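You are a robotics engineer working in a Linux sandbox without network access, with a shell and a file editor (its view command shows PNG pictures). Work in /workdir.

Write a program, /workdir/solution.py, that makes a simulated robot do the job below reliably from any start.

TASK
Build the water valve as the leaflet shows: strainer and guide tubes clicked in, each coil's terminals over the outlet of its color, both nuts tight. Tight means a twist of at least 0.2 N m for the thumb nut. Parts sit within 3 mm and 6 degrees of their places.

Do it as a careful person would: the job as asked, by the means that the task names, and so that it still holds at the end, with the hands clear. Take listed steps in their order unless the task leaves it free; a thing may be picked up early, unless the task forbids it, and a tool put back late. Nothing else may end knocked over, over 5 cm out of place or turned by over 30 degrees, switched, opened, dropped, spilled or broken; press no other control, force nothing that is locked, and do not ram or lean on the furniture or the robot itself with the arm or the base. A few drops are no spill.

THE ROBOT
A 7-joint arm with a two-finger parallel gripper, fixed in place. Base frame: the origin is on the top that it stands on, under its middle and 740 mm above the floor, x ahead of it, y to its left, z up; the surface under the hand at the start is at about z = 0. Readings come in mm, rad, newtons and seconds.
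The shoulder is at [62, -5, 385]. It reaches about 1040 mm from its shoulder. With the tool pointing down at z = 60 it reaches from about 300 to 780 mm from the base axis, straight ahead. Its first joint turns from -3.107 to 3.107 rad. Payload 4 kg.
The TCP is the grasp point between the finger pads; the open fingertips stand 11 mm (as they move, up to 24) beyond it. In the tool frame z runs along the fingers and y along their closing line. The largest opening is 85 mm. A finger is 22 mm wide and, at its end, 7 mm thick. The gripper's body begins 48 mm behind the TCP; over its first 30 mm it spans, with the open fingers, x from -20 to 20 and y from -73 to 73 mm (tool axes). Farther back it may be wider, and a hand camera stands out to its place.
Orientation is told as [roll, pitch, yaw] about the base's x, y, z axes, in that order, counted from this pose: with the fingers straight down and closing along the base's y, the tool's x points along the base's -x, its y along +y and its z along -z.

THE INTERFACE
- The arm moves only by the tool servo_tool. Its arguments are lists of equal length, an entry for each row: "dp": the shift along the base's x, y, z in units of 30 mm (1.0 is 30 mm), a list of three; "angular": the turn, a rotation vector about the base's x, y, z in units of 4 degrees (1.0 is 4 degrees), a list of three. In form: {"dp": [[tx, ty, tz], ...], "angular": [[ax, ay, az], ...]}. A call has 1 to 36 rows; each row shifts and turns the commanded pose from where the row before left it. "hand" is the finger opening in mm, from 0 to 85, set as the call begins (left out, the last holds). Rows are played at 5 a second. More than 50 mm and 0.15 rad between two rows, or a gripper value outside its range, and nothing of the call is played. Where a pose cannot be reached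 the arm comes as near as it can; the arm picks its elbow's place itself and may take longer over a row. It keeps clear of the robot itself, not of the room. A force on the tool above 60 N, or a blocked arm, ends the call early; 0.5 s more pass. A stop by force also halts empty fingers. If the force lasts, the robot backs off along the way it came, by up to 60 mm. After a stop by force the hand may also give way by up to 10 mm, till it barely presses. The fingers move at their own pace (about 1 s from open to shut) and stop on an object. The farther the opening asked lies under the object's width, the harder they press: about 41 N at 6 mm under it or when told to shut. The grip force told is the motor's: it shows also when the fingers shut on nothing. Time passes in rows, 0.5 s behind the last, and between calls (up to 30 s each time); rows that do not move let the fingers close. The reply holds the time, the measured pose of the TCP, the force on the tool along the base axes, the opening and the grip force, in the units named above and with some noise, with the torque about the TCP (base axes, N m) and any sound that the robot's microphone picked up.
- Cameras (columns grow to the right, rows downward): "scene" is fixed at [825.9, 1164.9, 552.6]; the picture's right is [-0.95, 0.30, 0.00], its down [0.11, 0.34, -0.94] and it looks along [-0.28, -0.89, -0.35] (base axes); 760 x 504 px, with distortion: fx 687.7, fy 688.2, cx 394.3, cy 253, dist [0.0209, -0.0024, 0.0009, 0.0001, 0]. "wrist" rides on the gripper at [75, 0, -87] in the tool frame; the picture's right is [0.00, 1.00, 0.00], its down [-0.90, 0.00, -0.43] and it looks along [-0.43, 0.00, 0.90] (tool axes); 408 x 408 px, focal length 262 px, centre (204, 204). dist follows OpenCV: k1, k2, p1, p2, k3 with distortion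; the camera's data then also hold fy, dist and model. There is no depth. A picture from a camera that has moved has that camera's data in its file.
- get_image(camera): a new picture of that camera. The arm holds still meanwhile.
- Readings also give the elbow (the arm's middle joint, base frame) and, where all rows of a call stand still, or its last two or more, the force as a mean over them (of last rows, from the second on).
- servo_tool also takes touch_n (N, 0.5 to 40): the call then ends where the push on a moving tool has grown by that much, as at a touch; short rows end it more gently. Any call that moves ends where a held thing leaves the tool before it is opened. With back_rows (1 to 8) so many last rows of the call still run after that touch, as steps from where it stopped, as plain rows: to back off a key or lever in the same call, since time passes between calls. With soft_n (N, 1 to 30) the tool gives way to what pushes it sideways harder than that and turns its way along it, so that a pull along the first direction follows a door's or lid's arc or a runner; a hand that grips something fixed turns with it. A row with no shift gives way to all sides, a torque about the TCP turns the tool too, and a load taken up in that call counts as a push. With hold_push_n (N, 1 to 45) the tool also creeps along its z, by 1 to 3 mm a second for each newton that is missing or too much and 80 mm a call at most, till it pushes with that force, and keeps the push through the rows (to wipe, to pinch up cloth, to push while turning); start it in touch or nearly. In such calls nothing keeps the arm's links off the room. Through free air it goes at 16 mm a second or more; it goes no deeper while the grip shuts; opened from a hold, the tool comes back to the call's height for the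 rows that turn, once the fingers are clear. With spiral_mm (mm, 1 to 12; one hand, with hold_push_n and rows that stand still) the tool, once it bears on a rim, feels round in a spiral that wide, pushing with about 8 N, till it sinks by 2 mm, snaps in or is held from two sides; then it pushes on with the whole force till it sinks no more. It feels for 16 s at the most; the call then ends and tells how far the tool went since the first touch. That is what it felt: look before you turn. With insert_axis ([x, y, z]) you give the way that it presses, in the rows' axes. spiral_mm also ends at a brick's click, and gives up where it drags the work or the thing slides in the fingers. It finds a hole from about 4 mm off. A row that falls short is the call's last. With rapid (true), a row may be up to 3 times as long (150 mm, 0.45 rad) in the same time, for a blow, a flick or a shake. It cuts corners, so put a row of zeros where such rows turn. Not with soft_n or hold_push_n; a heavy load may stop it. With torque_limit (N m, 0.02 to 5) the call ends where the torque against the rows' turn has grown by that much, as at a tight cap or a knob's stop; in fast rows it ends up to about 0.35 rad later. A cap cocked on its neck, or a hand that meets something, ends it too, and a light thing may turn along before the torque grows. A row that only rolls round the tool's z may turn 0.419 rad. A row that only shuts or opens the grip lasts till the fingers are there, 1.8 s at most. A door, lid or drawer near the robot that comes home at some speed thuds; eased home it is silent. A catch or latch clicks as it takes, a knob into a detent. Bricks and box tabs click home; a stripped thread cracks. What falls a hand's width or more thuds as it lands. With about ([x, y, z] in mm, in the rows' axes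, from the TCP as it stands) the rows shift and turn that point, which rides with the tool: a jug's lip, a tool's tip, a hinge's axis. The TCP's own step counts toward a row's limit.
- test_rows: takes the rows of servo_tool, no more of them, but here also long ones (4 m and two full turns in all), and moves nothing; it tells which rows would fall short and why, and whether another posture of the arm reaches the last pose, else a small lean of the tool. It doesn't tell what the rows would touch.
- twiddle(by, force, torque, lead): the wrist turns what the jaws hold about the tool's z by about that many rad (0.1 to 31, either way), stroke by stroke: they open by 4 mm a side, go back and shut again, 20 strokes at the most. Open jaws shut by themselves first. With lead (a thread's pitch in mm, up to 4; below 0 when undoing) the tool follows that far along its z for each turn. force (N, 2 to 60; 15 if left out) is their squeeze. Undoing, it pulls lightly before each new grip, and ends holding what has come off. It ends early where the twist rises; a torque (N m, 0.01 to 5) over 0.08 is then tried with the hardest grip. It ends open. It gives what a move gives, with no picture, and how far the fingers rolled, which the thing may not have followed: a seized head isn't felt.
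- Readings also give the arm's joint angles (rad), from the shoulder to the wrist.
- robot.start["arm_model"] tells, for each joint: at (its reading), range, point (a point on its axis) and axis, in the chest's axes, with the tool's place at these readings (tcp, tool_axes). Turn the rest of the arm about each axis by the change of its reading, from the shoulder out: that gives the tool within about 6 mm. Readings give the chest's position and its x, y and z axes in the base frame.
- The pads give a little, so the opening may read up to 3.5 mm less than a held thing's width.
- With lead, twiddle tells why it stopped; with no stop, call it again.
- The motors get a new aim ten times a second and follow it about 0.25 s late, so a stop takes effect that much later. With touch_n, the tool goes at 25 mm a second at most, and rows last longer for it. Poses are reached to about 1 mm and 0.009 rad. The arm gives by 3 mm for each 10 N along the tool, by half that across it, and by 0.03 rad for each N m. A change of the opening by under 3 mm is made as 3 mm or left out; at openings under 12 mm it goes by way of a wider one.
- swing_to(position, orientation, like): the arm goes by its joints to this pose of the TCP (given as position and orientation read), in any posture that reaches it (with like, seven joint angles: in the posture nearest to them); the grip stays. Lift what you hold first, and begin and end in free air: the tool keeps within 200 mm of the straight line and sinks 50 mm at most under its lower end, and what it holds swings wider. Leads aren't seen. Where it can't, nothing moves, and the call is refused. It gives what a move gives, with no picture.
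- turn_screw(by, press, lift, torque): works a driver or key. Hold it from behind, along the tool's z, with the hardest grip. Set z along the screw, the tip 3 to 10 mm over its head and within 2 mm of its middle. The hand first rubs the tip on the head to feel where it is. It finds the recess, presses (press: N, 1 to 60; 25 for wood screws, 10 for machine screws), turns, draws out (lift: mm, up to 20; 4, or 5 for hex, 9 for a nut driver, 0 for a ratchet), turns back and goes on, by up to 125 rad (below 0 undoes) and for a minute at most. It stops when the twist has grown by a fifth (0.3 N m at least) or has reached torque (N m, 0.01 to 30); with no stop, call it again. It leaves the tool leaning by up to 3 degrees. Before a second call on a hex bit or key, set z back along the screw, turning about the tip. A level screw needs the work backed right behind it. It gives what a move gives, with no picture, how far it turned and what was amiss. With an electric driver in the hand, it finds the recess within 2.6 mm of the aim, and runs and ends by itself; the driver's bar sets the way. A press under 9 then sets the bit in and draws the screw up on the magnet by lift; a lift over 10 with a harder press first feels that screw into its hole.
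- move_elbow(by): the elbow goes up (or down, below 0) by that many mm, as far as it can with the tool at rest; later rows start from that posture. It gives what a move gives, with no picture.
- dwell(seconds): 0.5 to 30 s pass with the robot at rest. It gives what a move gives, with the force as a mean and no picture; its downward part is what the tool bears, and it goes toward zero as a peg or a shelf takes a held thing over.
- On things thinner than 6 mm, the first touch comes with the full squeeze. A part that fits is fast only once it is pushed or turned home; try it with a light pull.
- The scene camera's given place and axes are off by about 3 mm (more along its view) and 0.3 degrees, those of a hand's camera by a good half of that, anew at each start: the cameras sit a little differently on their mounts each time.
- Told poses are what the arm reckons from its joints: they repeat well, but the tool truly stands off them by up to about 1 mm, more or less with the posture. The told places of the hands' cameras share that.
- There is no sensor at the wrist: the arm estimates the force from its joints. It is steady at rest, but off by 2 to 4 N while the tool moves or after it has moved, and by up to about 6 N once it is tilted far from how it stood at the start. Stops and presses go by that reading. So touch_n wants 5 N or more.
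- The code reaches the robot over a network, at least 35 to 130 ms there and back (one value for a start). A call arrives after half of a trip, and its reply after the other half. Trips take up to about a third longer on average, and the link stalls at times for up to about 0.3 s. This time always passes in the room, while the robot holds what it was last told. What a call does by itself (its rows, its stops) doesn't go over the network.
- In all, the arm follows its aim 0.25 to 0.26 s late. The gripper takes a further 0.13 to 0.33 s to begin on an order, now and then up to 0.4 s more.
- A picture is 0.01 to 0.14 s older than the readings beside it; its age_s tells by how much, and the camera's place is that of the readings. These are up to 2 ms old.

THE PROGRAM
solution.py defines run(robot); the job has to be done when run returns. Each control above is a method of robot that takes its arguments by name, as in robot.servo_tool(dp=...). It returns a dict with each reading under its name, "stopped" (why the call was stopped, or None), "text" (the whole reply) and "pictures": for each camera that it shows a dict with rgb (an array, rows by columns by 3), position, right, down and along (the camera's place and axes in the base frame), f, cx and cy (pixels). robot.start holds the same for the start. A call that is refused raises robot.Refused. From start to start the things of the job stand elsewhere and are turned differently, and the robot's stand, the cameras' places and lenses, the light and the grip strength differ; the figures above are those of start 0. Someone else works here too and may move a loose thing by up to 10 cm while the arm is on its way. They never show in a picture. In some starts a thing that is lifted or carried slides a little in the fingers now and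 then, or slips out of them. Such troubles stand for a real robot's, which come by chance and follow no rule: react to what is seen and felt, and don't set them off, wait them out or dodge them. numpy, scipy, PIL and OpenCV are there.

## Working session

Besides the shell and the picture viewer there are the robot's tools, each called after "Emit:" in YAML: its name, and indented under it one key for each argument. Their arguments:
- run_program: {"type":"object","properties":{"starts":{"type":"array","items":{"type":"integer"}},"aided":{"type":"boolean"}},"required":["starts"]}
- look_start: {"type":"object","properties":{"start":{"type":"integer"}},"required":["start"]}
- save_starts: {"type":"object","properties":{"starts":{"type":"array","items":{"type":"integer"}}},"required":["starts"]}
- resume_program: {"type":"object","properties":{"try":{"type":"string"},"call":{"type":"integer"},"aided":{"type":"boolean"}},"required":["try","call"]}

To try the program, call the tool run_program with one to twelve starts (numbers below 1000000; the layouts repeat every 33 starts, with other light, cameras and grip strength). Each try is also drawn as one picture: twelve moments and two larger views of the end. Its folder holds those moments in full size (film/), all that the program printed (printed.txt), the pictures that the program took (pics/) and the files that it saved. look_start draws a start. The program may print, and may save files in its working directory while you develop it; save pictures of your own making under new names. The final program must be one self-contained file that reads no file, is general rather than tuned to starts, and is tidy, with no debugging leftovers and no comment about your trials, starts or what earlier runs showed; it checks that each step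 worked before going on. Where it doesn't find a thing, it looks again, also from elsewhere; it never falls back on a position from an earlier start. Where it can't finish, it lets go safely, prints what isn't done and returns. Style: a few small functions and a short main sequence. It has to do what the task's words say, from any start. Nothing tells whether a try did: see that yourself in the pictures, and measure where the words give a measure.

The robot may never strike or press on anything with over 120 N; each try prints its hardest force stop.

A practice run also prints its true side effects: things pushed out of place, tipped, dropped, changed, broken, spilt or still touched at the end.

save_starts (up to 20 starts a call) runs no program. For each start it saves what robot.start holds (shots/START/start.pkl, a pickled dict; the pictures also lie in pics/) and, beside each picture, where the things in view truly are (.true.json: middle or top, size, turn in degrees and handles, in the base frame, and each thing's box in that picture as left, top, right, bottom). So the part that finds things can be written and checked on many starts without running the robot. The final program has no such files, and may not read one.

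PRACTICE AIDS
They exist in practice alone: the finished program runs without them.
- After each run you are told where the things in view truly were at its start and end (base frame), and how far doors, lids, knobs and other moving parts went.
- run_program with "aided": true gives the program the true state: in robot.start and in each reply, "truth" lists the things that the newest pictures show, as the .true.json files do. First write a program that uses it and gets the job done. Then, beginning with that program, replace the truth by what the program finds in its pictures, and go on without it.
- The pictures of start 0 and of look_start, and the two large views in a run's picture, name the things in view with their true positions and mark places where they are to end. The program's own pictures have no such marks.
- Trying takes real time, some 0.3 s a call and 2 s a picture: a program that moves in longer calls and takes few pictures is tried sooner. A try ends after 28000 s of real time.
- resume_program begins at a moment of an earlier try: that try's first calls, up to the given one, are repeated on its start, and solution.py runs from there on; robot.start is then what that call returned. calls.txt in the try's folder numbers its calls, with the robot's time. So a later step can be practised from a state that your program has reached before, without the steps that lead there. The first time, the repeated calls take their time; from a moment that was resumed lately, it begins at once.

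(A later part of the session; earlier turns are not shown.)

Emit:
run_program:
  starts: [1000,1001,1002,1003,1004,1005,1006,1007,1008,1009,1010,1029]
  aided: false

```text
start 1000: the program ran to its end; ended at 1327 s after 480 calls; force stops 0; side effects: none; picture: runs/027_start1000/film.png
truly, at the start (base frame, mm): diaphragm middle [586.0, 69.0, 8.0], turned 135.0 degrees; valve plunger middle [753.0, 201.0, 17.0], turned 62.0 degrees; blue coil middle [121.0, -165.0, 14.0], turned -136.0 degrees; diaphragm middle [515.0, 382.0, 8.0], turned -44.0 degrees; valve plunger middle [672.0, 110.0, 17.0], turned -158.0 degrees; green coil middle [103.0, -313.0, 14.0], turned 28.0 degrees; diaphragm middle [561.0, 349.0, 8.0], turned 167.0 degrees; valve plunger middle [496.0, -41.0, 17.0], turned 40.0 degrees; brown coil middle [446.0, -90.0, 14.0], turned 141.0 degrees; coil yoke middle [255.0, -147.0, 7.0], turned -148.0 degrees; guide tube middle [518.0, 17.0, 12.0], turned 146.0 degrees; guide tube middle [789.0, 61.0, 12.0], turned -78.0 degrees; guide tube middle [718.0, 289.0, 12.0], turned -76.0 degrees; thumb nut middle [184.0, -334.0, 9.0], turned -89.0 degrees; thumb nut middle [260.0, -309.0, 9.0], turned -153.0 degrees; inlet strainer middle [371.0, 152.0, 14.0], turned -62.0 degrees
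truly, at the end (base frame, mm): blue coil middle [415.0, 74.0, 62.0], turned -135.0 degrees; green coil middle [383.0, 41.0, 62.0], turned -138.0 degrees; brown coil middle [351.0, 9.0, 62.0], turned -135.0 degrees; coil yoke middle [386.0, 40.0, 83.0], turned -135.0 degrees; guide tube middle [418.0, 72.0, 58.0], turned 103.0 degrees; guide tube middle [385.0, 39.0, 58.0], turned 144.0 degrees; guide tube middle [353.0, 7.0, 58.0], turned -45.0 degrees; thumb nut middle [326.0, -20.0, 88.0], turned 17.0 degrees; thumb nut middle [445.0, 98.0, 88.0], turned -86.0 degrees; inlet strainer middle [422.0, 2.0, 37.0], turned -94.0 degrees; leaflet middle [595.0, -138.0, 133.0], turned -134.0 degrees; plunger holder middle [604.0, 202.0, 8.0], turned -135.0 degrees
the plunger is not where it was seen
the tube does not go home
the blue coil slipped out of the fingers
the green coil slipped out of the fingers
there is no way to get at the yoke
the valve is built

start 1001: the program ran to its end; ended at 1010 s after 375 calls; force stops 0; side effects: none; picture: runs/027_start1001/film.png
truly, at the start (base frame, mm): diaphragm middle [544.0, -183.0, 8.0], turned -159.0 degrees; valve plunger middle [511.0, -224.0, 17.0], turned -105.0 degrees; blue coil middle [120.0, -340.0, 14.0], turned 119.0 degrees; diaphragm middle [236.0, -179.0, 8.0], turned -176.0 degrees; valve plunger middle [787.0, -412.0, 17.0], turned 43.0 degrees; green coil middle [-19.0, -337.0, 14.0], turned 143.0 degrees; diaphragm middle [618.0, -411.0, 8.0], turned 171.0 degrees; valve plunger middle [488.0, -385.0, 17.0], turned 139.0 degrees; brown coil middle [275.0, -415.0, 14.0], turned -3.0 degrees; coil yoke middle [64.0, -270.0, 7.0], turned -178.0 degrees; guide tube middle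 [684.0, -529.0, 12.0], turned 143.0 degrees; guide tube middle [408.0, -110.0, 12.0], turned 37.0 degrees; guide tube middle [753.0, -185.0, 12.0], turned -106.0 degrees; thumb nut middle [155.0, -407.0, 9.0], turned -76.0 degrees; thumb nut middle [74.0, -474.0, 9.0], turned -131.0 degrees; inlet strainer middle [793.0, -321.0, 14.0], turned -49.0 degrees
truly, at the end (base frame, mm): blue coil middle [396.0, -291.0, 62.0], turned 179.0 degrees; green coil middle [350.0, -291.0, 62.0], turned -179.0 degrees; brown coil middle [304.0, -291.0, 62.0], turned 180.0 degrees; coil yoke middle [349.0, -295.0, 83.0], turned -180.0 degrees; guide tube middle [304.0, -295.0, 58.0], turned 72.0 degrees; guide tube middle [396.0, -295.0, 58.0], turned 29.0 degrees; guide tube middle [350.0, -295.0, 58.0], turned -75.0 degrees; thumb nut middle [434.0, -295.0, 88.0], turned 0.0 degrees; thumb nut middle [266.0, -295.0, 88.0], turned -104.0 degrees; inlet strainer middle [350.0, -347.0, 37.0], turned -90.0 degrees; leaflet middle [382.0, -579.0, 133.0], turned 179.0 degrees; plunger holder middle [620.0, -335.0, 8.0], turned 180.0 degrees
the fingers did not close on the diaphragm
the valve is built

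start 1002: the program ran to its end; ended at 1202 s after 460 calls; force stops 0; side effects: none; picture: runs/027_start1002/film.png
truly, at the start (base frame, mm): diaphragm middle [190.0, 264.0, 8.0], turned 142.0 degrees; valve plunger middle [151.0, 613.0, 17.0], turned 179.0 degrees; blue coil middle [348.0, 0.0, 14.0], turned 162.0 degrees; diaphragm middle [275.0, 414.0, 8.0], turned -90.0 degrees; valve plunger middle [282.0, 326.0, 20.0], turned 57.0 degrees; green coil middle [385.0, 77.0, 14.0], turned -18.0 degrees; diaphragm middle [218.0, 674.0, 8.0], turned 168.0 degrees; valve plunger middle [498.0, 572.0, 17.0], turned -136.0 degrees; brown coil middle [172.0, 103.0, 14.0], turned -69.0 degrees; coil yoke middle [507.0, -41.0, 7.0], turned -36.0 degrees; guide tube middle [253.0, 590.0, 12.0], turned 142.0 degrees; guide tube middle [403.0, 245.0, 12.0], turned 40.0 degrees; guide tube middle [421.0, 665.0, 12.0], turned -126.0 degrees; thumb nut middle [277.0, 73.0, 9.0], turned -21.0 degrees; inlet strainer middle [385.0, 356.0, 14.0], turned 53.0 degrees; plunger holder middle [335.0, 520.0, 8.0], turned -90.0 degrees
truly, at the end (base frame, mm): blue coil middle [291.0, 296.0, 62.0], turned -90.0 degrees; green coil middle [291.0, 250.0, 62.0], turned -89.0 degrees; brown coil middle [292.0, 204.0, 62.0], turned -88.0 degrees; coil yoke middle [295.0, 251.0, 84.0], turned 90.0 degrees; guide tube middle [295.0, 250.0, 58.0], turned 133.0 degrees; guide tube middle [295.0, 296.0, 58.0], turned 130.0 degrees; guide tube middle [295.0, 204.0, 58.0], turned 50.0 degrees; thumb nut middle [295.0, 334.0, 88.0], turned -30.0 degrees; thumb nut middle [295.0, 166.0, 88.0], turned 109.0 degrees; inlet strainer middle [347.0, 250.0, 37.0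], turned 45.0 degrees; leaflet middle [570.0, 268.0, 133.0], turned -87.0 degrees; plunger holder middle [335.0, 520.0, 8.0], turned -90.0 degrees
the valve is built

start 1003: the program ran to its end; ended at 1714 s after 614 calls; force stops 0; side effects: none; picture: runs/027_start1003/film.png
truly, at the start (base frame, mm): diaphragm middle [624.0, 51.0, 8.0], turned 134.0 degrees; valve plunger middle [588.0, 208.0, 17.0], turned 56.0 degrees; blue coil middle [429.0, -260.0, 14.0], turned 172.0 degrees; diaphragm middle [558.0, 252.0, 8.0], turned 89.0 degrees; valve plunger middle [584.0, 106.0, 17.0], turned 123.0 degrees; green coil middle [306.0, -362.0, 14.0], turned 48.0 degrees; diaphragm middle [661.0, 371.0, 8.0], turned 63.0 degrees; valve plunger middle [375.0, 110.0, 17.0], turned 135.0 degrees; brown coil middle [419.0, 156.0, 14.0], turned 178.0 degrees; coil yoke middle [283.0, -172.0, 7.0], turned -102.0 degrees; guide tube middle [777.0, 313.0, 12.0], turned 0.0 degrees; guide tube middle [878.0, 60.0, 12.0], turned 135.0 degrees; guide tube middle [811.0, 126.0, 12.0], turned -174.0 degrees; thumb nut middle [380.0, -348.0, 9.0], turned 148.0 degrees; thumb nut middle [480.0, -119.0, 9.0], turned 148.0 degrees; inlet strainer middle [371.0, -1.0, 17.0], turned -155.0 degrees
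truly, at the end (base frame, mm): diaphragm middle [489.0, 71.0, 38.0], turned 175.0 degrees; valve plunger middle [588.0, 208.0, 17.0], turned 56.0 degrees; blue coil middle [429.0, -260.0, 14.0], turned 172.0 degrees; diaphragm middle [456.0, 39.0, 38.0], turned 83.0 degrees; valve plunger middle [584.0, 106.0, 17.0], turned 123.0 degrees; diaphragm middle [499.0, 250.0, 8.0], turned 57.0 degrees; valve plunger middle [375.0, 110.0, 17.0], turned 135.0 degrees; brown coil middle [419.0, 156.0, 14.0], turned 178.0 degrees; coil yoke middle [283.0, -172.0, 7.0], turned -102.0 degrees; guide tube middle [777.0, 313.0, 12.0], turned 0.0 degrees; guide tube middle [878.0, 60.0, 12.0], turned 135.0 degrees; guide tube middle [811.0, 126.0, 12.0], turned -174.0 degrees; thumb nut middle [380.0, -348.0, 9.0], turned 148.0 degrees; thumb nut middle [480.0, -119.0, 9.0], turned 148.0 degrees; inlet strainer middle [493.0, 2.0, 37.0], turned -156.0 degrees; plunger holder middle [675.0, 202.0, 8.0], turned -135.0 degrees
the fingers did not close on the diaphragm
the diaphragm slipped out of the fingers
the diaphragm slipped out of the fingers
the diaphragm slipped out of the fingers
the diaphragm slipped out of the fingers
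stopping: the diaphragm could not be fitted
not done: diaphragm, diaphragm, plunger, plunger, plunger, tube, tube, tube, blue coil, green coil, brown coil, yoke, nut, nut

start 1004: the program ran to its end; ended at 1036 s after 375 calls; force stops 0; side effects: none; picture: runs/027_start1004/film.png
truly, at the start (base frame, mm): diaphragm middle [536.0, -208.0, 8.0], turned -87.0 degrees; valve plunger middle [589.0, -210.0, 17.0], turned 9.0 degrees; blue coil middle [311.0, -150.0, 14.0], turned -39.0 degrees; diaphragm middle [546.0, -134.0, 8.0], turned -128.0 degrees; valve plunger middle [416.0, -383.0, 17.0], turned -72.0 degrees; diaphragm middle [564.0, -395.0, 8.0], turned -123.0 degrees; valve plunger middle [487.0, -209.0, 17.0], turned -132.0 degrees; brown coil middle [242.0, -89.0, 14.0], turned 161.0 degrees; coil yoke middle [16.0, -264.0, 7.0], turned 164.0 degrees; guide tube middle [546.0, -561.0, 12.0], turned -134.0 degrees; guide tube middle [352.0, -350.0, 12.0], turned 44.0 degrees; guide tube middle [417.0, -196.0, 12.0], turned 48.0 degrees; thumb nut middle [8.0, -339.0, 9.0], turned -65.0 degrees; thumb nut middle [-155.0, -218.0, 9.0], turned 80.0 degrees; inlet strainer middle [452.0, -73.0, 14.0], turned 159.0 degrees; plunger holder middle [520.0, -285.0, 8.0], turned -180.0 degrees
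truly, at the end (base frame, mm): blue coil middle [296.0, -242.0, 62.0], turned 178.0 degrees; green coil middle [250.0, -242.0, 62.0], turned 180.0 degrees; brown coil middle [204.0, -242.0, 62.0], turned 179.0 degrees; coil yoke middle [251.0, -245.0, 83.0], turned -180.0 degrees; guide tube middle [204.0, -245.0, 58.0], turned -104.0 degrees; guide tube middle [250.0, -245.0, 58.0], turned 90.0 degrees; guide tube middle [296.0, -245.0, 58.0], turned -32.0 degrees; thumb nut middle [334.0, -245.0, 88.0], turned -23.0 degrees; thumb nut middle [166.0, -245.0, 88.0], turned -167.0 degrees; inlet strainer middle [250.0, -297.0, 37.0], turned 118.0 degrees; leaflet middle [247.0, -523.0, 133.0], turned -177.0 degrees; plunger holder middle [520.0, -285.0, 8.0], turned -180.0 degrees
the green coil does not sit right
the valve is built

start 1005: the program ran to its end; ended at 1151 s after 412 calls; force stops 0; side effects: none; picture: runs/027_start1005/film.png
truly, at the start (base frame, mm): diaphragm middle [844.0, 171.0, 8.0], turned -30.0 degrees; valve plunger middle [505.0, 370.0, 17.0], turned 109.0 degrees; blue coil middle [354.0, -99.0, 14.0], turned 63.0 degrees; diaphragm middle [334.0, 139.0, 8.0], turned 133.0 degrees; valve plunger middle [703.0, 156.0, 5.0], turned -139.0 degrees; green coil middle [341.0, -232.0, 14.0], turned 56.0 degrees; diaphragm middle [575.0, 249.0, 8.0], turned -128.0 degrees; valve plunger middle [564.0, 342.0, 17.0], turned 161.0 degrees; brown coil middle [400.0, -150.0, 14.0], turned -178.0 degrees; coil yoke middle [243.0, -201.0, 7.0], turned -156.0 degrees; guide tube middle [599.0, 13.0, 12.0], turned 138.0 degrees; guide tube middle [775.0, 312.0, 12.0], turned 72.0 degrees; guide tube middle [768.0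, 20.0, 12.0], turned -136.0 degrees; thumb nut middle [533.0, -14.0, 9.0], turned -12.0 degrees; thumb nut middle [495.0, -87.0, 9.0], turned -54.0 degrees; inlet strainer middle [820.0, 35.0, 14.0], turned 135.0 degrees
truly, at the end (base frame, mm): blue coil middle [486.0, 74.0, 62.0], turned -135.0 degrees; green coil middle [453.0, 41.0, 62.0], turned -136.0 degrees; brown coil middle [422.0, 9.0, 62.0], turned -136.0 degrees; coil yoke middle [456.0, 40.0, 84.0], turned -135.0 degrees; guide tube middle [489.0, 72.0, 58.0], turned 108.0 degrees; guide tube middle [424.0, 7.0, 58.0], turned 90.0 degrees; guide tube middle [456.0, 39.0, 58.0], turned -30.0 degrees; thumb nut middle [515.0, 98.0, 88.0], turned 17.0 degrees; thumb nut middle [397.0, -20.0, 88.0], turned -58.0 degrees; inlet strainer middle [493.0, 2.0, 37.0], turned 131.0 degrees; leaflet middle [601.0, -188.0, 133.0], turned -137.0 degrees; plunger holder middle [670.0, 195.0, 8.0], turned -136.0 degrees
there is no way to get at the strainer
the valve is built

start 1006: the program ran to its end; ended at 991 s after 374 calls; force stops 0; side effects: none; picture: runs/027_start1006/film.png
truly, at the start (base frame, mm): diaphragm middle [700.0, 96.0, 8.0], turned 71.0 degrees; valve plunger middle [618.0, 251.0, 22.0], turned -39.0 degrees; blue coil middle [288.0, -145.0, 14.0], turned -86.0 degrees; diaphragm middle [369.0, 282.0, 8.0], turned 32.0 degrees; valve plunger middle [564.0, 140.0, 17.0], turned 40.0 degrees; green coil middle [219.0, -180.0, 14.0], turned -78.0 degrees; diaphragm middle [409.0, 188.0, 8.0], turned 123.0 degrees; valve plunger middle [302.0, 121.0, 17.0], turned -48.0 degrees; brown coil middle [449.0, -101.0, 14.0], turned -29.0 degrees; coil yoke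 middle [270.0, -367.0, 7.0], turned -116.0 degrees; guide tube middle [268.0, 197.0, 12.0], turned -104.0 degrees; guide tube middle [587.0, 56.0, 12.0], turned 35.0 degrees; guide tube middle [532.0, 283.0, 12.0], turned -77.0 degrees; thumb nut middle [494.0, -12.0, 9.0], turned -176.0 degrees; thumb nut middle [320.0, -208.0, 9.0], turned -33.0 degrees; inlet strainer middle [512.0, 103.0, 14.0], turned -64.0 degrees
truly, at the end (base frame, mm): blue coil middle [416.0, 74.0, 62.0], turned -134.0 degrees; green coil middle [383.0, 42.0, 62.0], turned -135.0 degrees; brown coil middle [351.0, 9.0, 62.0], turned -137.0 degrees; coil yoke middle [386.0, 40.0, 84.0], turned 45.0 degrees; guide tube middle [385.0, 39.0, 58.0], turned 104.0 degrees; guide tube middle [353.0, 7.0, 58.0], turned 50.0 degrees; guide tube middle [418.0, 72.0, 58.0], turned -30.0 degrees; thumb nut middle [445.0, 98.0, 88.0], turned -178.0 degrees; thumb nut middle [326.0, -20.0, 88.0], turned 9.0 degrees; inlet strainer middle [422.0, 2.0, 37.0], turned -97.0 degrees; leaflet middle [586.0, -161.0, 133.0], turned -135.0 degrees
the fingers did not close on the diaphragm
the fingers did not close on the diaphragm
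the valve is built

start 1007: the program ran to its end; ended at 1149 s after 439 calls; force stops 0; side effects: none; picture: runs/027_start1007/film.png
truly, at the start (base frame, mm): diaphragm middle [469.0, -179.0, 8.0], turned -100.0 degrees; valve plunger middle [471.0, -134.0, 17.0], turned -2.0 degrees; blue coil middle [156.0, -407.0, 14.0], turned 76.0 degrees; diaphragm middle [498.0, -253.0, 8.0], turned -68.0 degrees; valve plunger middle [207.0, -329.0, 20.0], turned -105.0 degrees; green coil middle [-53.0, -411.0, 14.0], turned -91.0 degrees; diaphragm middle [265.0, -206.0, 8.0], turned -2.0 degrees; valve plunger middle [547.0, -159.0, 17.0], turned 56.0 degrees; brown coil middle [26.0, -324.0, 14.0], turned -175.0 degrees; coil yoke middle [7.0, -234.0, 7.0], turned -12.0 degrees; guide tube middle [353.0, -355.0, 14.0], turned -154.0 degrees; guide tube middle [674.0, -441.0, 12.0], turned 104.0 degrees; guide tube middle [424.0, -397.0, 12.0], turned -111.0 degrees; thumb nut middle [282.0, -399.0, 9.0], turned -98.0 degrees; thumb nut middle [231.0, -418.0, 9.0], turned 71.0 degrees; inlet strainer middle [634.0, -348.0, 12.0], turned 106.0 degrees
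truly, at the end (base frame, mm): blue coil middle [296.0, -291.0, 62.0], turned 178.0 degrees; green coil middle [250.0, -292.0, 62.0], turned -180.0 degrees; brown coil middle [204.0, -291.0, 62.0], turned 180.0 degrees; coil yoke middle [250.0, -295.0, 84.0], turned 0.0 degrees; guide tube middle [250.0, -295.0, 58.0], turned 60.0 degrees; guide tube middle [204.0, -295.0, 58.0], turned 77.0 degrees; guide tube middle [296.0, -295.0, 58.0], turned -134.0 degrees; thumb nut middle [334.0, -295.0, 88.0], turned -70.0 degrees; thumb nut middle [166.0, -295.0, 88.0], turned 56.0 degrees; inlet strainer middle [250.0, -347.0, 37.0], turned 153.0 degrees; leaflet middle [287.0, -560.0, 133.0], turned -177.0 degrees; plunger holder middle [520.0, -335.0, 8.0], turned 180.0 degrees
the tube slipped out of the fingers
the tube is not where it was seen
the yoke slipped out of the fingers
the valve is built

start 1008: the program ran to its end; ended at 1012 s after 368 calls; force stops 0; side effects: none; picture: runs/027_start1008/film.png
truly, at the start (base frame, mm): diaphragm middle [830.0, 200.0, 8.0], turned -111.0 degrees; valve plunger middle [629.0, 375.0, 17.0], turned 44.0 degrees; blue coil middle [201.0, -108.0, 14.0], turned -94.0 degrees; diaphragm middle [450.0, 285.0, 8.0], turned 140.0 degrees; valve plunger middle [656.0, 192.0, 17.0], turned -57.0 degrees; green coil middle [554.0, -45.0, 14.0], turned -155.0 degrees; diaphragm middle [755.0, 156.0, 8.0], turned -9.0 degrees; valve plunger middle [530.0, 278.0, 17.0], turned 94.0 degrees; brown coil middle [515.0, -244.0, 14.0], turned -125.0 degrees; coil yoke middle [387.0, -115.0, 7.0], turned -162.0 degrees; guide tube middle [635.0, 472.0, 12.0], turned -24.0 degrees; guide tube middle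 [434.0, 215.0, 12.0], turned 23.0 degrees; guide tube middle [702.0, 336.0, 12.0], turned 116.0 degrees; thumb nut middle [331.0, -277.0, 9.0], turned 173.0 degrees; thumb nut middle [464.0, 0.0, 9.0], turned -18.0 degrees; inlet strainer middle [701.0, 134.0, 14.0], turned -126.0 degrees
truly, at the end (base frame, mm): blue coil middle [557.0, 145.0, 62.0], turned -136.0 degrees; green coil middle [524.0, 112.0, 62.0], turned -135.0 degrees; brown coil middle [492.0, 80.0, 62.0], turned -135.0 degrees; coil yoke middle [526.0, 109.0, 83.0], turned -135.0 degrees; guide tube middle [494.0, 77.0, 58.0], turned -15.0 degrees; guide tube middle [559.0, 142.0, 58.0], turned -2.0 degrees; guide tube middle [527.0, 110.0, 58.0], turned 105.0 degrees; thumb nut middle [467.0, 50.0, 88.0], turned -159.0 degrees; thumb nut middle [586.0, 169.0, 88.0], turned 12.0 degrees; inlet strainer middle [564.0, 73.0, 37.0], turned -127.0 degrees; leaflet middle [734.0, -74.0, 133.0], turned -133.0 degrees; plunger holder middle [746.0, 273.0, 8.0], turned -135.0 degrees
the fingers did not close on the nut
the valve is built

start 1009: the program ran to its end; ended at 1153 s after 427 calls; force stops 0; side effects: none; picture: runs/027_start1009/film.png
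truly, at the start (base frame, mm): diaphragm middle [468.0, 196.0, 8.0], turned 56.0 degrees; valve plunger middle [376.0, -189.0, 17.0], turned -175.0 degrees; blue coil middle [874.0, -227.0, 14.0], turned 108.0 degrees; diaphragm middle [370.0, 293.0, 8.0], turned 47.0 degrees; valve plunger middle [353.0, -32.0, 5.0], turned 41.0 degrees; green coil middle [765.0, -421.0, 14.0], turned 68.0 degrees; diaphragm middle [575.0, -21.0, 8.0], turned 100.0 degrees; valve plunger middle [386.0, -76.0, 17.0], turned 135.0 degrees; brown coil middle [670.0, -87.0, 14.0], turned 168.0 degrees; coil yoke middle [729.0, -301.0, 7.0], turned 70.0 degrees; guide tube middle [409.0, -137.0, 12.0], turned -77.0 degrees; guide tube middle [425.0, 15.0, 12.0], turned -139.0 degrees; guide tube middle [450.0, 86.0, 12.0], turned -86.0 degrees; thumb nut middle [623.0, -52.0, 9.0], turned -92.0 degrees; thumb nut middle [656.0, -201.0, 9.0], turned 98.0 degrees; inlet strainer middle [361.0, 167.0, 14.0], turned 140.0 degrees
truly, at the end (base frame, mm): blue coil middle [492.0, -79.0, 62.0], turned -45.0 degrees; green coil middle [524.0, -112.0, 62.0], turned -47.0 degrees; brown coil middle [557.0, -145.0, 62.0], turned -44.0 degrees; coil yoke middle [527.0, -110.0, 84.0], turned 135.0 degrees; guide tube middle [527.0, -110.0, 58.0], turned -77.0 degrees; guide tube middle [494.0, -77.0, 58.0], turned 94.0 degrees; guide tube middle [559.0, -142.0, 58.0], turned 56.0 degrees; thumb nut middle [467.0, -50.0, 88.0], turned -97.0 degrees; thumb nut middle [586.0, -169.0, 88.0], turned 85.0 degrees; inlet strainer middle [564.0, -73.0, 37.0], turned 140.0 degrees; leaflet middle [720.0, 90.0, 133.0], turned -46.0 degrees; plunger holder middle [262.0, 45.0, 8.0], turned -48.0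 degrees
the green coil slipped out of the fingers
the valve is built

start 1010: the program ran to its end; ended at 1315 s after 521 calls; force stops 0; side effects: none; picture: runs/027_start1010/film.png
truly, at the start (base frame, mm): diaphragm middle [763.0, 229.0, 8.0], turned -143.0 degrees; valve plunger middle [421.0, 97.0, 17.0], turned 12.0 degrees; blue coil middle [349.0, -403.0, 14.0], turned -167.0 degrees; diaphragm middle [306.0, 68.0, 8.0], turned -96.0 degrees; valve plunger middle [747.0, 19.0, 17.0], turned 20.0 degrees; green coil middle [374.0, -223.0, 14.0], turned 87.0 degrees; diaphragm middle [352.0, 104.0, 8.0], turned -88.0 degrees; valve plunger middle [526.0, -84.0, 17.0], turned -30.0 degrees; brown coil middle [558.0, -32.0, 14.0], turned -164.0 degrees; coil yoke middle [230.0, -270.0, 7.0], turned -139.0 degrees; guide tube middle [601.0, 228.0, 12.0], turned 16.0 degrees; guide tube middle [797.0, 120.0, 12.0], turned -175.0 degrees; guide tube middle [442.0, 291.0, 12.0], turned -178.0 degrees; thumb nut middle [461.0, -165.0, 9.0], turned -36.0 degrees; thumb nut middle [489.0, -129.0, 9.0], turned -52.0 degrees; inlet strainer middle [446.0, -25.0, 17.0], turned 4.0 degrees
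truly, at the end (base frame, mm): blue coil middle [415.0, 3.0, 62.0], turned -137.0 degrees; green coil middle [383.0, -29.0, 62.0], turned -135.0 degrees; brown coil middle [350.0, -62.0, 62.0], turned -136.0 degrees; coil yoke middle [385.0, -32.0, 84.0], turned -135.0 degrees; guide tube middle [385.0, -32.0, 58.0], turned 77.0 degrees; guide tube middle [353.0, -64.0, 58.0], turned 95.0 degrees; guide tube middle [418.0, 1.0, 58.0], turned -161.0 degrees; thumb nut middle [326.0, -91.0, 88.0], turned -50.0 degrees; thumb nut middle [445.0, 28.0, 88.0], turned -55.0 degrees; inlet strainer middle [422.0, -68.0, 37.0], turned 2.0 degrees; leaflet middle [587.0, -232.0, 133.0], turned -135.0 degrees; plunger holder middle [605.0, 131.0, 8.0], turned -135.0 degrees
the plunger is not where it was seen
the plunger is not where it was seen
the tube slipped out of the fingers
the green coil slipped out of the fingers
the green coil slipped out of the fingers
the valve is built

start 1029: the program ran to its end; ended at 1016 s after 367 calls; force stops 0; side effects: none; picture: runs/027_start1029/film.png
truly, at the start (base frame, mm): diaphragm middle [621.0, -446.0, 8.0], turned -85.0 degrees; valve plunger middle [347.0, -339.0, 20.0], turned 22.0 degrees; blue coil middle [-61.0, -256.0, 14.0], turned -57.0 degrees; diaphragm middle [498.0, -160.0, 8.0], turned -81.0 degrees; valve plunger middle [320.0, -350.0, 20.0], turned 104.0 degrees; green coil middle [240.0, -179.0, 14.0], turned -58.0 degrees; diaphragm middle [732.0, -358.0, 8.0], turned 80.0 degrees; valve plunger middle [769.0, -270.0, 17.0], turned -130.0 degrees; brown coil middle [-116.0, -457.0, 14.0], turned -42.0 degrees; coil yoke middle [83.0, -250.0, 7.0], turned -178.0 degrees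; guide tube middle [303.0, -113.0, 12.0], turned -51.0 degrees; guide tube middle [476.0, -260.0, 12.0], turned 59.0 degrees; guide tube middle [477.0, -399.0, 12.0], turned 102.0 degrees; thumb nut middle [-75.0, -371.0, 9.0], turned -137.0 degrees; thumb nut middle [369.0, -454.0, 9.0], turned 94.0 degrees; inlet strainer middle [718.0, -219.0, 14.0], turned -179.0 degrees
truly, at the end (base frame, mm): blue coil middle [346.0, -291.0, 62.0], turned -179.0 degrees; green coil middle [300.0, -291.0, 62.0], turned 179.0 degrees; brown coil middle [254.0, -292.0, 62.0], turned 179.0 degrees; coil yoke middle [300.0, -295.0, 83.0], turned 180.0 degrees; guide tube middle [346.0, -295.0, 58.0], turned -90.0 degrees; guide tube middle [300.0, -295.0, 58.0], turned 70.0 degrees; guide tube middle [254.0, -295.0, 58.0], turned 29.0 degrees; thumb nut middle [216.0, -295.0, 88.0], turned -64.0 degrees; thumb nut middle [384.0, -295.0, 88.0], turned 115.0 degrees; inlet strainer middle [300.0, -347.0, 37.0], turned 150.0 degrees; leaflet middle [267.0, -586.0, 133.0], turned 179.0 degrees; plunger holder middle [570.0, -335.0, 8.0], turned 180.0 degrees
the diaphragm slipped out of the fingers
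the valve is built
```

View /workdir/runs/027_start1003/film.png

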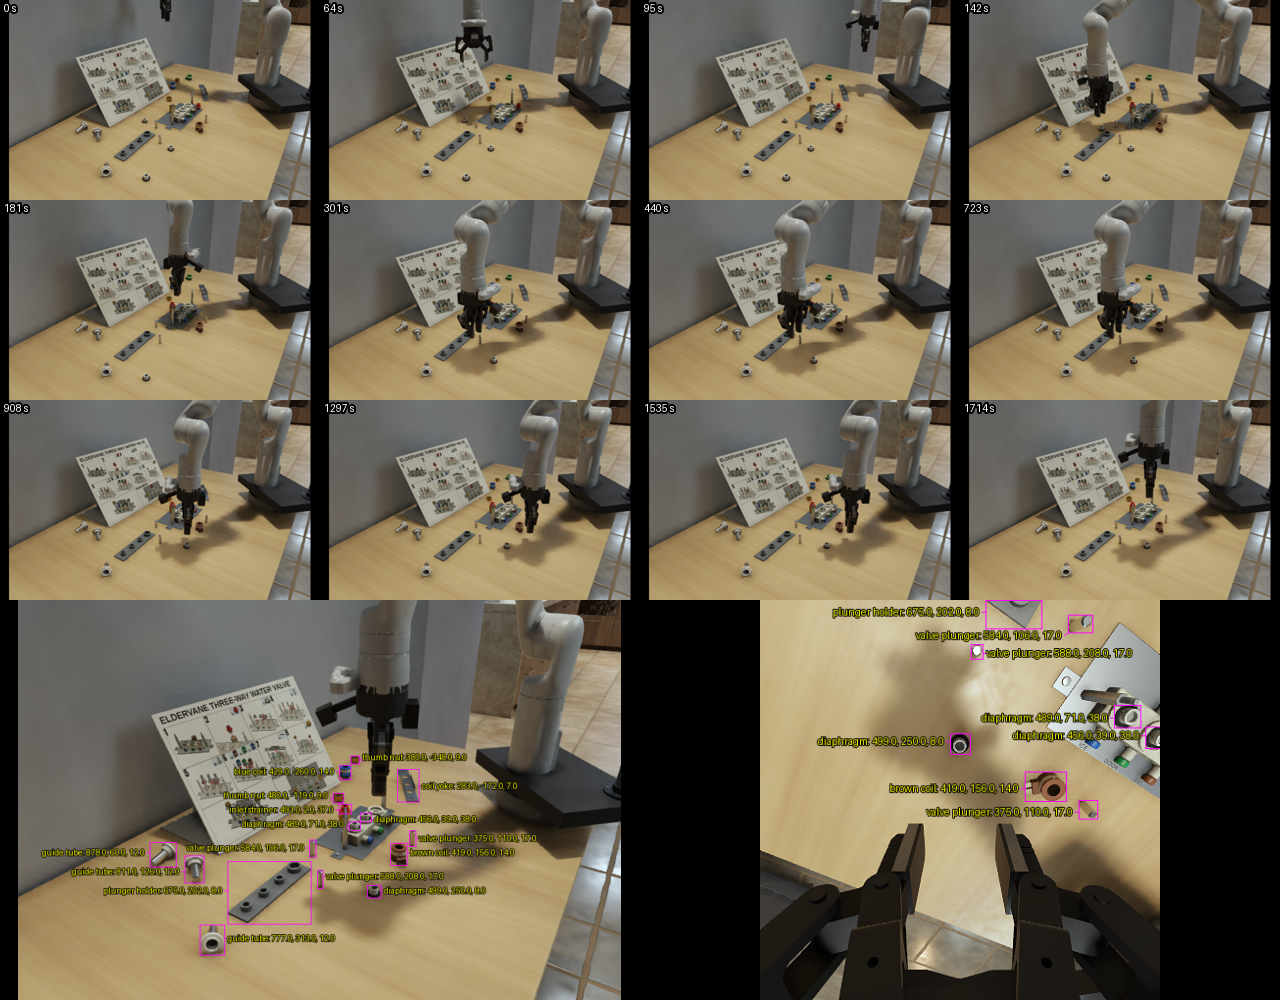

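```bash
cd /workdir; cp solution.py old/final_027.py; ls runs/027_start1003 runs/027_start1003/pics | head -30; ls runs/027_start1003/pics | wc -l; head -c 1500 runs/027_start1003/calls.txt; cat replay.py devlog.py | head -120
```

```text
runs/027_start1003:
calls.txt
film
film.png
pics
printed.txt
solution.py

runs/027_start1003/pics:
000_scene.json
000_scene.png
000_wrist.json
000_wrist.png
004_wrist.json
004_wrist.png
008_wrist.json
008_wrist.png
012_wrist.json
012_wrist.png
013_wrist.json
013_wrist.png
018_wrist.json
018_wrist.png
023_wrist.json
023_wrist.png
027_wrist.json
027_wrist.png
031_wrist.json
031_wrist.png
036_wrist.json
260
1 9.7 s swing_to
2 10.4 s servo_tool
3 10.5 s get_image
4 20.1 s swing_to
5 20.8 s servo_tool
6 20.9 s get_image
7 30.8 s swing_to
8 31.6 s servo_tool
9 31.6 s get_image
10 46.1 s get_image
11 53.7 s swing_to
12 54.5 s servo_tool
13 54.5 s get_image
14 64.1 s swing_to
15 66.5 s swing_to
16 67.3 s servo_tool
17 67.3 s get_image
18 75.3 s swing_to
19 76.0 s servo_tool
20 76.1 s get_image
21 81.8 s swing_to
22 82.5 s servo_tool
23 82.6 s get_image
24 84.9 s servo_tool
25 89.2 s swing_to
26 90.7 s servo_tool
27 90.8 s get_image
28 94.6 s swing_to
29 95.4 s servo_tool
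30 95.4 s get_image
31 98.6 s swing_to
32 101.4 s swing_to
33 102.1 s servo_tool
34 102.2 s get_image
35 106.7 s servo_tool
36 112.6 s swing_to
37 113.8 s servo_tool
38 113.8 s get_image
39 114.8 s servo_tool
40 116.9 s servo_tool
41 118.8 s servo_tool
42 121.8 s servo_tool
43 121.9 s get_image
44 122.9 s servo_tool
45 124.3 s servo_tool
46 125.3 s servo_tool
47 126.2 s servo_tool
48 128.9 s swing_to
49 130.2 s servo_tool
50 130.2 s get_image
51 131.3 s servo_tool
52 133.3 s servo_tool
53 134.7 s servo_tool
54 135.4 s servo_tool
55 136.6 s servo_tool
56 137.5 s servo_tool
57 137.8 s get_image
58 141.9 s swing_to
59 143.2 s servo_tool
60 143.2 s get_image
61 144.1 s servo_tool
62 146.2 s servo_tool
63 147.7 s servo_tool
64 151.6 s servo_tool
65 151.7 s get_image
66 152.7 s servo_tool
67 153.6 s servo_tool
68 154.7 s servo_tool
69 155.7 s servo_tool
70 155.7 s get_image
71 157.4 s servo_tool
72 159.4 s swing_to
73 160."""replay a logged run offline from a checkpoint: replay(run, call) -> arm, bench"""
import sys,os,pickle,glob,types
import dev as D, valve as M, devlog
from offv import *
class End(BaseException): pass
class Fake:
    Refused=KeyError; truth=()
    def __init__(s,L,n):
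        s.L={m:(name,kw,r) for m,name,kw,r,t in L if name!='note'}; s.n=n; s.start={**s.L[0][2],**s.L[n][2]}; s.time=0
    def note(s,*a,**k): pass
    def __getattr__(s,name):
        def call(**kw):
            s.n+=1
            if s.n not in s.L or s.L[s.n][0]!=name: raise End(f'{s.n} {name} vs {s.L.get(s.n,[0])[0]}')
            r=s.L[s.n][2]; s.time=r.get('time',s.time); return r
        return call
def replay(run,n=0,quiet=False):
    R=Fake(devlog.read(run),n); D.R=R; D.F=open(os.devnull,'w') if quiet else sys.stdout; 
    if not hasattr(D,'hooked'): D.hooks(); D.hooked=1
    if not n: return R,Arm(R),None
    S=pickle.load(open(f'/workdir/runs/{run}/ck_{n:04d}.pkl','rb')); R.start=D.with_model(R.start,S); arm=Arm(R); return R,arm,D.restore(S,arm)
def views(run,ck=None):
    """call number -> (arm pose, width, view) of all wrist pictures"""
    L=devlog.read(run); S=pickle.load(open(sorted(glob.glob(f'/workdir/runs/{run}/ck_*.pkl'))[0],'rb'))
    arm=Arm(types.SimpleNamespace(start=D.with_model(L[0][3],S))); arm.offset=S['offset']; out={}
    for n,name,kw,r,t in L:
        if 'position' in r: arm.reading=r
        if 'wrist' in r.get('pictures',{}): v=arm.view(r['pictures']['wrist']); v.tell_paints(S['wood']); v.tool=arm.pose; v.width=arm.width; out[n]=v
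    return out
def each_view(run,want=None):
    """yields call number, view (with .tool, .width, .truth in base frame), one at a time"""
    L=devlog.read(run); S=pickle.load(open(sorted(glob.glob(f'/workdir/runs/{run}/ck_*.pkl'))[0],'rb'))
    arm=Arm(types.SimpleNamespace(start=D.with_model(L[0][3],S))); arm.offset=S['offset']; arm.wood=S['wood']
    for n,name,kw,r,t in L:
        if 'position' in r: arm.reading=r
        if 'wrist' in r.get('pictures',{}) and (want is None or n in want):
            v=arm.view(r['pictures']['wrist']); v.tool=arm.pose; v.width=arm.width; v.truth=r.get('truth',[]); v.valve=Thing('valve',S['valve']); yield n,v
"""dev wrapper: logs all calls and replies to log.pkl in the run folder"""
import pickle, time
class Logged:
    def __init__(s,robot,limit=1500):
        s._r=robot; s.start=robot.start; s.Refused=robot.Refused; s._f=open('log.pkl','wb'); s.n=0; s._limit=limit; s._t0=time.time()
        s._put('start',{},robot.start)
    def _put(s,name,kw,r):
        r=dict(r); r['pictures']={c:{k:v for k,v in p.items()} for c,p in r.get('pictures',{}).items()}
        pickle.dump((s.n,name,kw,r,time.time()-s._t0),s._f); s._f.flush()
    def refused(s,name): pass
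    def note(s,tag,**data):
        pickle.dump((s.n,'note',dict(tag=tag,**data),{},time.time()-s._t0),s._f); s._f.flush()
    def __getattr__(s,name):
        def call(**kw):
            if s.n>=s._limit: raise SystemExit('dev call limit')
            try: r=getattr(s._r,name)(**kw)
            except s.Refused:
                s.note('refused',name=name,kw=kw); s.refused(name); raise
            s.n+=1; s._put(name,kw,r); return r
        return call
def read(run):
    import glob
    f=open((glob.glob(f'/workdir/runs/{run}/log.pkl')+glob.glob(f'/workdir/runs/{run}*/log.pkl'))[0],'rb'); out=[]
    while True:
        try: out.append(pickle.load(f))
        except EOFError: return out
```

```bash
cd /workdir; ls runs/027_start1003/pics/*wrist.png | sed 's/.*\///;s/_wrist.png//' | tr '\n' ' '; echo; cat runs/027_start1003/pics/036_wrist.json; echo; awk '{printf "%s:%s:%s ", $1,$2,substr($4,1,3)}' runs/027_start1003/calls.txt | cut -c1-6000 | tail -c 4600
```

```text
000 004 008 012 013 018 023 027 031 036 040 045 050 056 064 072 076 082 087 092 097 105 106 110 115 120 127 132 137 144 149 154 160 166 171 177 182 187 193 198 203 209 214 219 225 230 235 241 246 251 257 262 267 273 278 283 289 294 299 302 305 309 318 326 331 336 342 347 352 358 363 368 374 379 384 390 394 400 406 410 415 422 426 431 437 442 447 453 457 462 468 473 478 484 488 494 497 502 507 513 517 522 528 533 538 544 548 553 559 564 569 575 579 584 590 595 600 606 610 615 621 626 631 637 641 647 650 654 660 
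{"position": [402.9, -253.5, 317.1], "right": [0.6283, -0.7779, -0.0072], "down": [-0.7007, -0.5698, 0.4295], "along": [-0.3383, -0.2648, -0.903], "f": 262.1, "cx": 204.0, "cy": 204.0, "age_s": 0.042}
11:265.7:ser 112:267.2:ser 113:267.2:get 114:268.5:ser 115:269.7:ser 116:270.6:ser 117:271.7:swi 118:273.0:ser 119:273.1:get 120:301.5:ser 121:303.2:swi 122:304.7:ser 123:304.8:get 124:306.1:ser 125:308.1:ser 126:309.5:ser 127:310.9:ser 128:310.9:get 129:312.2:ser 130:314.0:ser 131:314.9:ser 132:316.1:swi 133:317.3:ser 134:317.4:get 135:346.9:ser 136:348.1:swi 137:348.8:ser 138:348.8:get 139:350.1:ser 140:352.2:ser 141:353.7:ser 142:355.3:ser 143:355.3:get 144:356.6:ser 145:358.0:ser 146:358.9:ser 147:360.0:swi 148:361.2:ser 149:361.3:get 150:393.0:ser 151:394.3:swi 152:395.0:ser 153:395.1:get 154:396.6:ser 155:398.6:ser 156:400.2:ser 157:401.6:ser 158:401.6:get 159:402.9:ser 160:404.5:ser 161:405.4:ser 162:406.6:swi 163:407.8:ser 164:407.9:get 165:439.6:ser 166:441.4:swi 167:442.9:ser 168:442.9:get 169:445.1:ser 170:447.2:ser 171:448.7:ser 172:450.1:ser 173:450.2:get 174:451.4:ser 175:452.6:ser 176:453.5:ser 177:454.6:swi 178:455.9:ser 179:455.9:get 180:487.7:ser 181:488.7:swi 182:489.4:ser 183:489.5:get 184:491.6:ser 185:494.4:ser 186:496.5:ser 187:497.9:ser 188:497.9:get 189:499.2:ser 190:500.4:ser 191:501.4:ser 192:502.5:swi 193:503.9:ser 194:504.0:get 195:535.7:ser 196:536.7:swi 197:537.6:ser 198:537.7:get 199:539.0:ser 200:541.1:ser 201:542.4:ser 202:543.8:ser 203:543.9:get 204:545.1:ser 205:546.3:ser 206:547.2:ser 207:548.3:swi 208:549.6:ser 209:549.6:get 210:581.2:ser 211:582.2:swi 212:582.9:ser 213:583.0:get 214:584.4:ser 215:586.6:ser 216:587.9:ser 217:589.3:ser 218:589.4:get 219:590.6:ser 220:592.0:ser 221:593.1:ser 222:594.2:swi 223:595.4:ser 224:595.5:get 225:627.2:ser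 226:629.0:swi 227:630.5:ser 228:630.5:get 229:632.7:ser 230:634.8:ser 231:636.1:ser 232:637.7:ser 233:637.7:get 234:639.0:ser 235:640.8:ser 236:641.9:ser 237:643.7:swi 238:645.8:ser 239:645.8:get 240:677.4:ser 241:678.4:swi 242:679.1:ser 243:679.2:get 244:680.5:ser 245:682.6:ser 246:683.9:ser 247:685.5:ser 248:685.5:get 249:686.8:ser 250:688.0:ser 251:689.1:ser 252:690.2:swi 253:691.7:ser 254:691.7:get 255:723.2:ser 256:724.3:swi 257:725.0:ser 258:725.1:get 259:726.4:ser 260:728.5:ser 261:730.0:ser 262:731.4:ser 263:731.5:get 264:733.9:ser 265:735.0:ser 266:735.3:get 267:738.2:swi 268:739.6:ser 269:739.6:get 270:744.7:ser 271:755.8:swi 272:756.5:ser 273:756.6:get 274:757.9:ser 275:760.2:ser 276:762.1:ser 277:764.3:ser 278:767.4:swi 279:771.1:swi 280:773.2:ser 281:773.2:get 282:774.4:ser 283:775.5:ser 284:776.5:ser 285:777.5:ser 286:779.5:swi 287:781.6:swi 288:783.1:ser 289:783.1:get 290:814.5:ser 291:817.0:swi 292:818.0:ser 293:818.0:get 294:820.2:ser 295:822.2:ser 296:824.4:ser 297:825.8:ser 298:825.8:get 299:827.5:ser 300:828.6:ser 301:829.6:ser 302:830.8:swi 303:832.1:ser 304:832.1:get 305:861.6:ser 306:862.8:swi 307:863.5:ser 308:863.6:get 309:865.7:ser 310:867.7:ser 311:869.3:ser 312:870.7:ser 313:870.8:get 314:872.3:ser 315:873.5:ser 316:874.4:ser 317:875.7:swi 318:877.0:ser 319:877.0:get 320:906.8:ser 321:908.1:swi 322:908.9:ser 323:908.9:get 324:911.1:ser 325:913.2:ser 326:915.1:ser 327:916.5:ser 328:916.6:get 329:918.1:ser 330:919.5:ser 331:920.4:ser 332:921.7:swi 333:922.9:ser 334:923.0:get 335:954.1:ser 336:955.4:swi 337:956.1:ser 338:956.2:get 339:958.3:ser 340:960.4:ser 341:962.5:ser 342:963.9:ser 343:964.0:get 344:965.5:ser 345:966.7:ser 346:967.6:ser 347:968.9:swi 348:970.1:ser 349:970.2:get 350:999.0:ser 351:1000.3:swi 352:1001.1:ser 353:1001.1:get 354:1003.5:ser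 355:1005.5:ser 356:1006.8:ser 357:1008.4:ser 358:1008.4:get 359:1009.8:ser 360:1011.3:ser 361:1012.3:ser 362:1013.5:swi 363:1014.8:ser 364:1014.8:get 365:1045.3:ser 366:1046.6:swi 367:1047.4:ser 368:1047.4:get 369:1049.5:ser 370:1051.5:ser 371:1052.8:ser 372:1054.2:ser 373:1054.3:get 374:1055.9:ser 375:1057.0:ser 376:1058.0:ser 377:1059.2:swi 378:1060.5:ser 379:1060.5:get 380:1090.3:ser 381:1091.5:swi 382:1092.3:ser 383:1092.3:get 384:1094.4:ser 385:1096.5:ser 386:1097.8:ser 387:1099.2:ser 388:1099.2:get 389:1100.8:ser 390:1102.0:ser 391:1102.9:ser 392:1104.2:swi 393:1105.6:ser 394:1105.6:get 395:1134.4:ser 396:1135.8:swi 397:1136.5:ser 398:1136.5:get 399:1138.3:ser 400:1140.3:ser 401:1141.9:ser 402:1143.2:ser 403:1143.3:get 404:1144.8:ser 405:1146.0:ser 406:1146.9:ser 407:1148.2:swi 408:1149.5:ser 409:1149.6:get 410:1174.3:ser 411:1175.5:swi 412:1176.3:ser 413:1176.3:get 414:1178.2:ser 415:1180.2:ser 416:1181.5:ser 417:1182.9:ser 418:1183.0:get 419:1184.6:ser 420:1185.7:ser 421:1186.7:ser 422:1187.9:swi 423:1189.4:ser 424:1189.5:get 425:1215.2:ser 426:1216.5:swi 427:1217.3:ser 428:1217.3:get 429:1219.1:ser 430:1221.2:ser 431:1222.7:ser 432:1224.1:ser 433:1224.3
```

```bash
cd /workdir; cat > tmp/mont.py <<'E'
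import sys,cv2,numpy as np,glob
run=sys.argv[1]; ns=[int(x) for x in sys.argv[2].split(',')]
x0,y0,x1,y1=[int(v) for v in sys.argv[3].split(',')] if len(sys.argv)>3 else (0,0,408,408)
z=float(sys.argv[4]) if len(sys.argv)>4 else 1; cols=int(sys.argv[5]) if len(sys.argv)>5 else 4
ims=[]
for n in ns:
    im=cv2.imread(f'/workdir/runs/{run}/pics/{n:03d}_wrist.png')[y0:y1,x0:x1]
    im=cv2.resize(im,None,fx=z,fy=z,interpolation=cv2.INTER_CUBIC); cv2.putText(im,str(n),(4,16),0,0.55,(0,255,255),2); ims.append(im)
while len(ims)%cols: ims.append(0*ims[0])
cv2.imwrite('/workdir/tmp/a.png',np.vstack([np.hstack(ims[i:i+cols]) for i in range(0,len(ims),cols)]))
E
python tmp/mont.py 027_start1003 82,87,92,97,105,106,110,115,120,127,132,137,144,149,154,160,166,171,177,182 104,90,304,290 1.6 5
```

```text
(no output)
```

View /workdir/tmp/a.png

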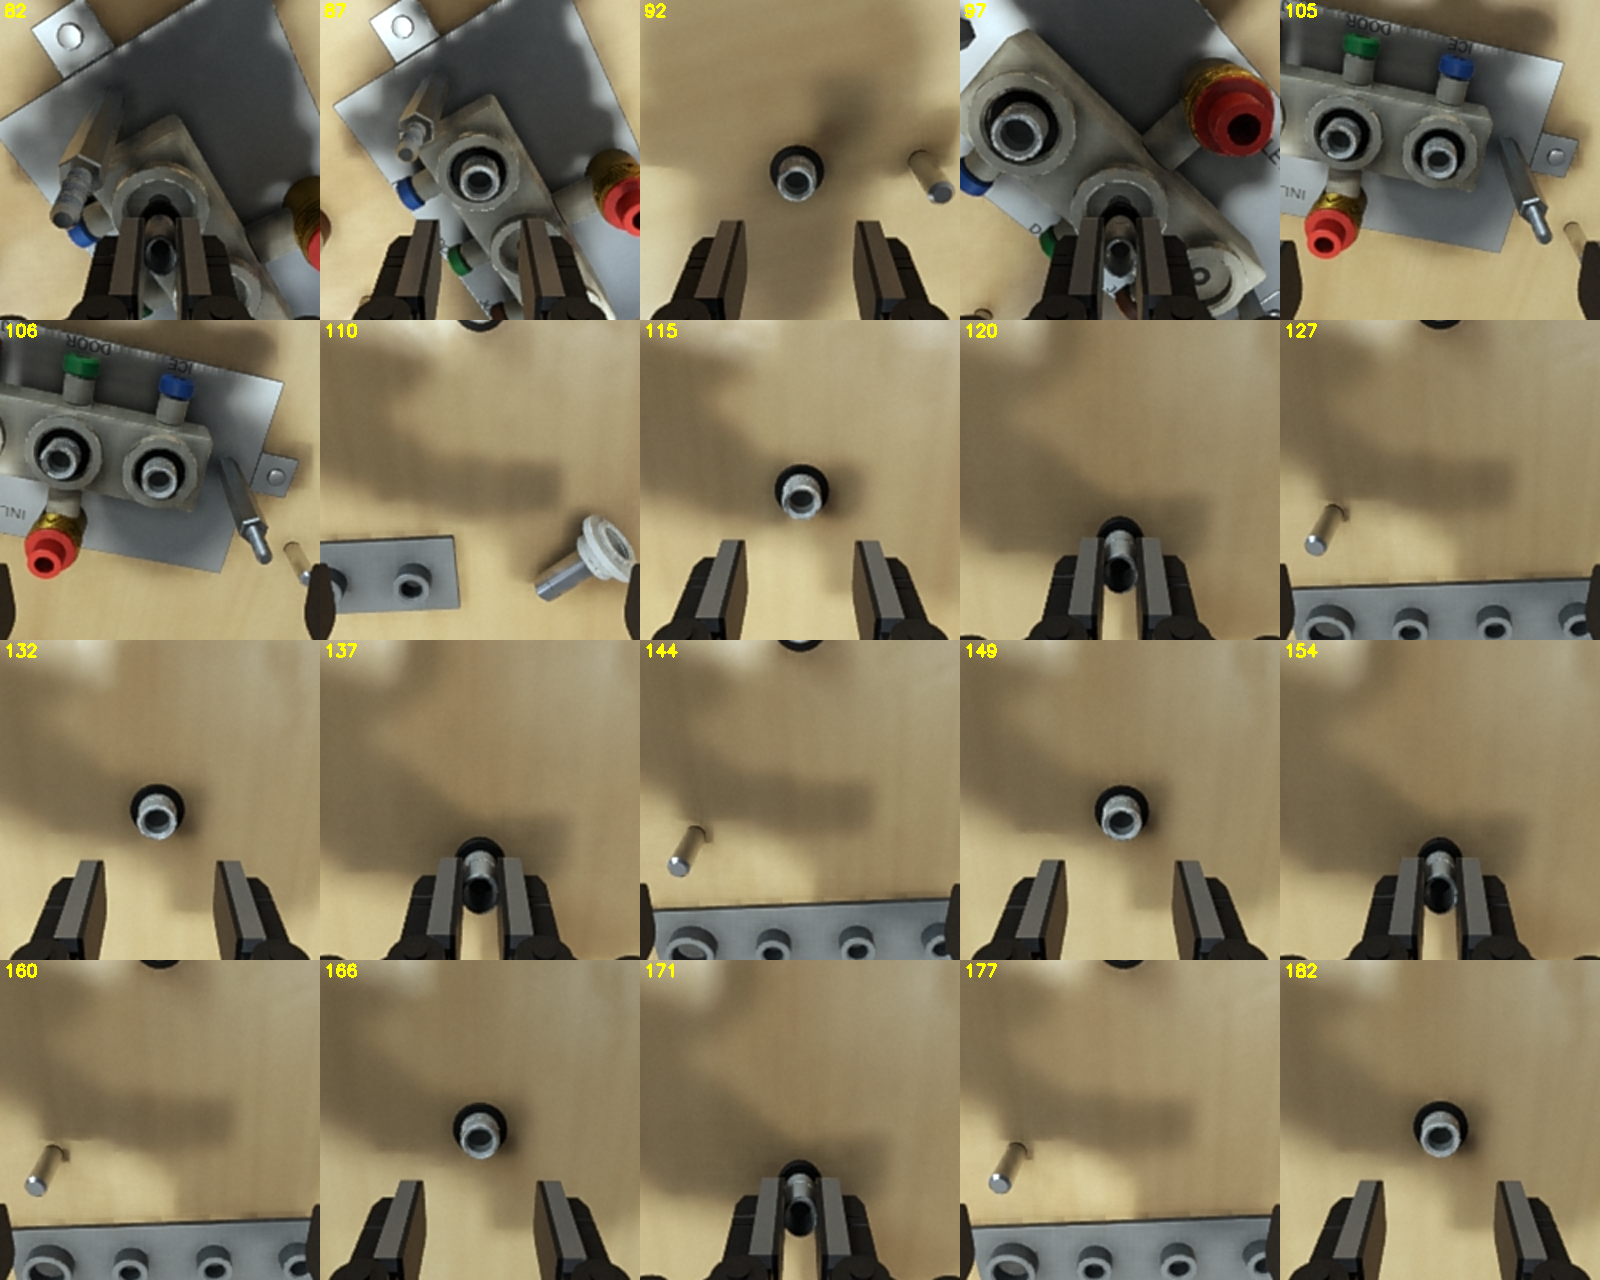

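Emit:
save_starts:
  starts: [1003]

```text
shots/1003: start.pkl, pics/000_scene.true.json, pics/000_wrist.true.json
```

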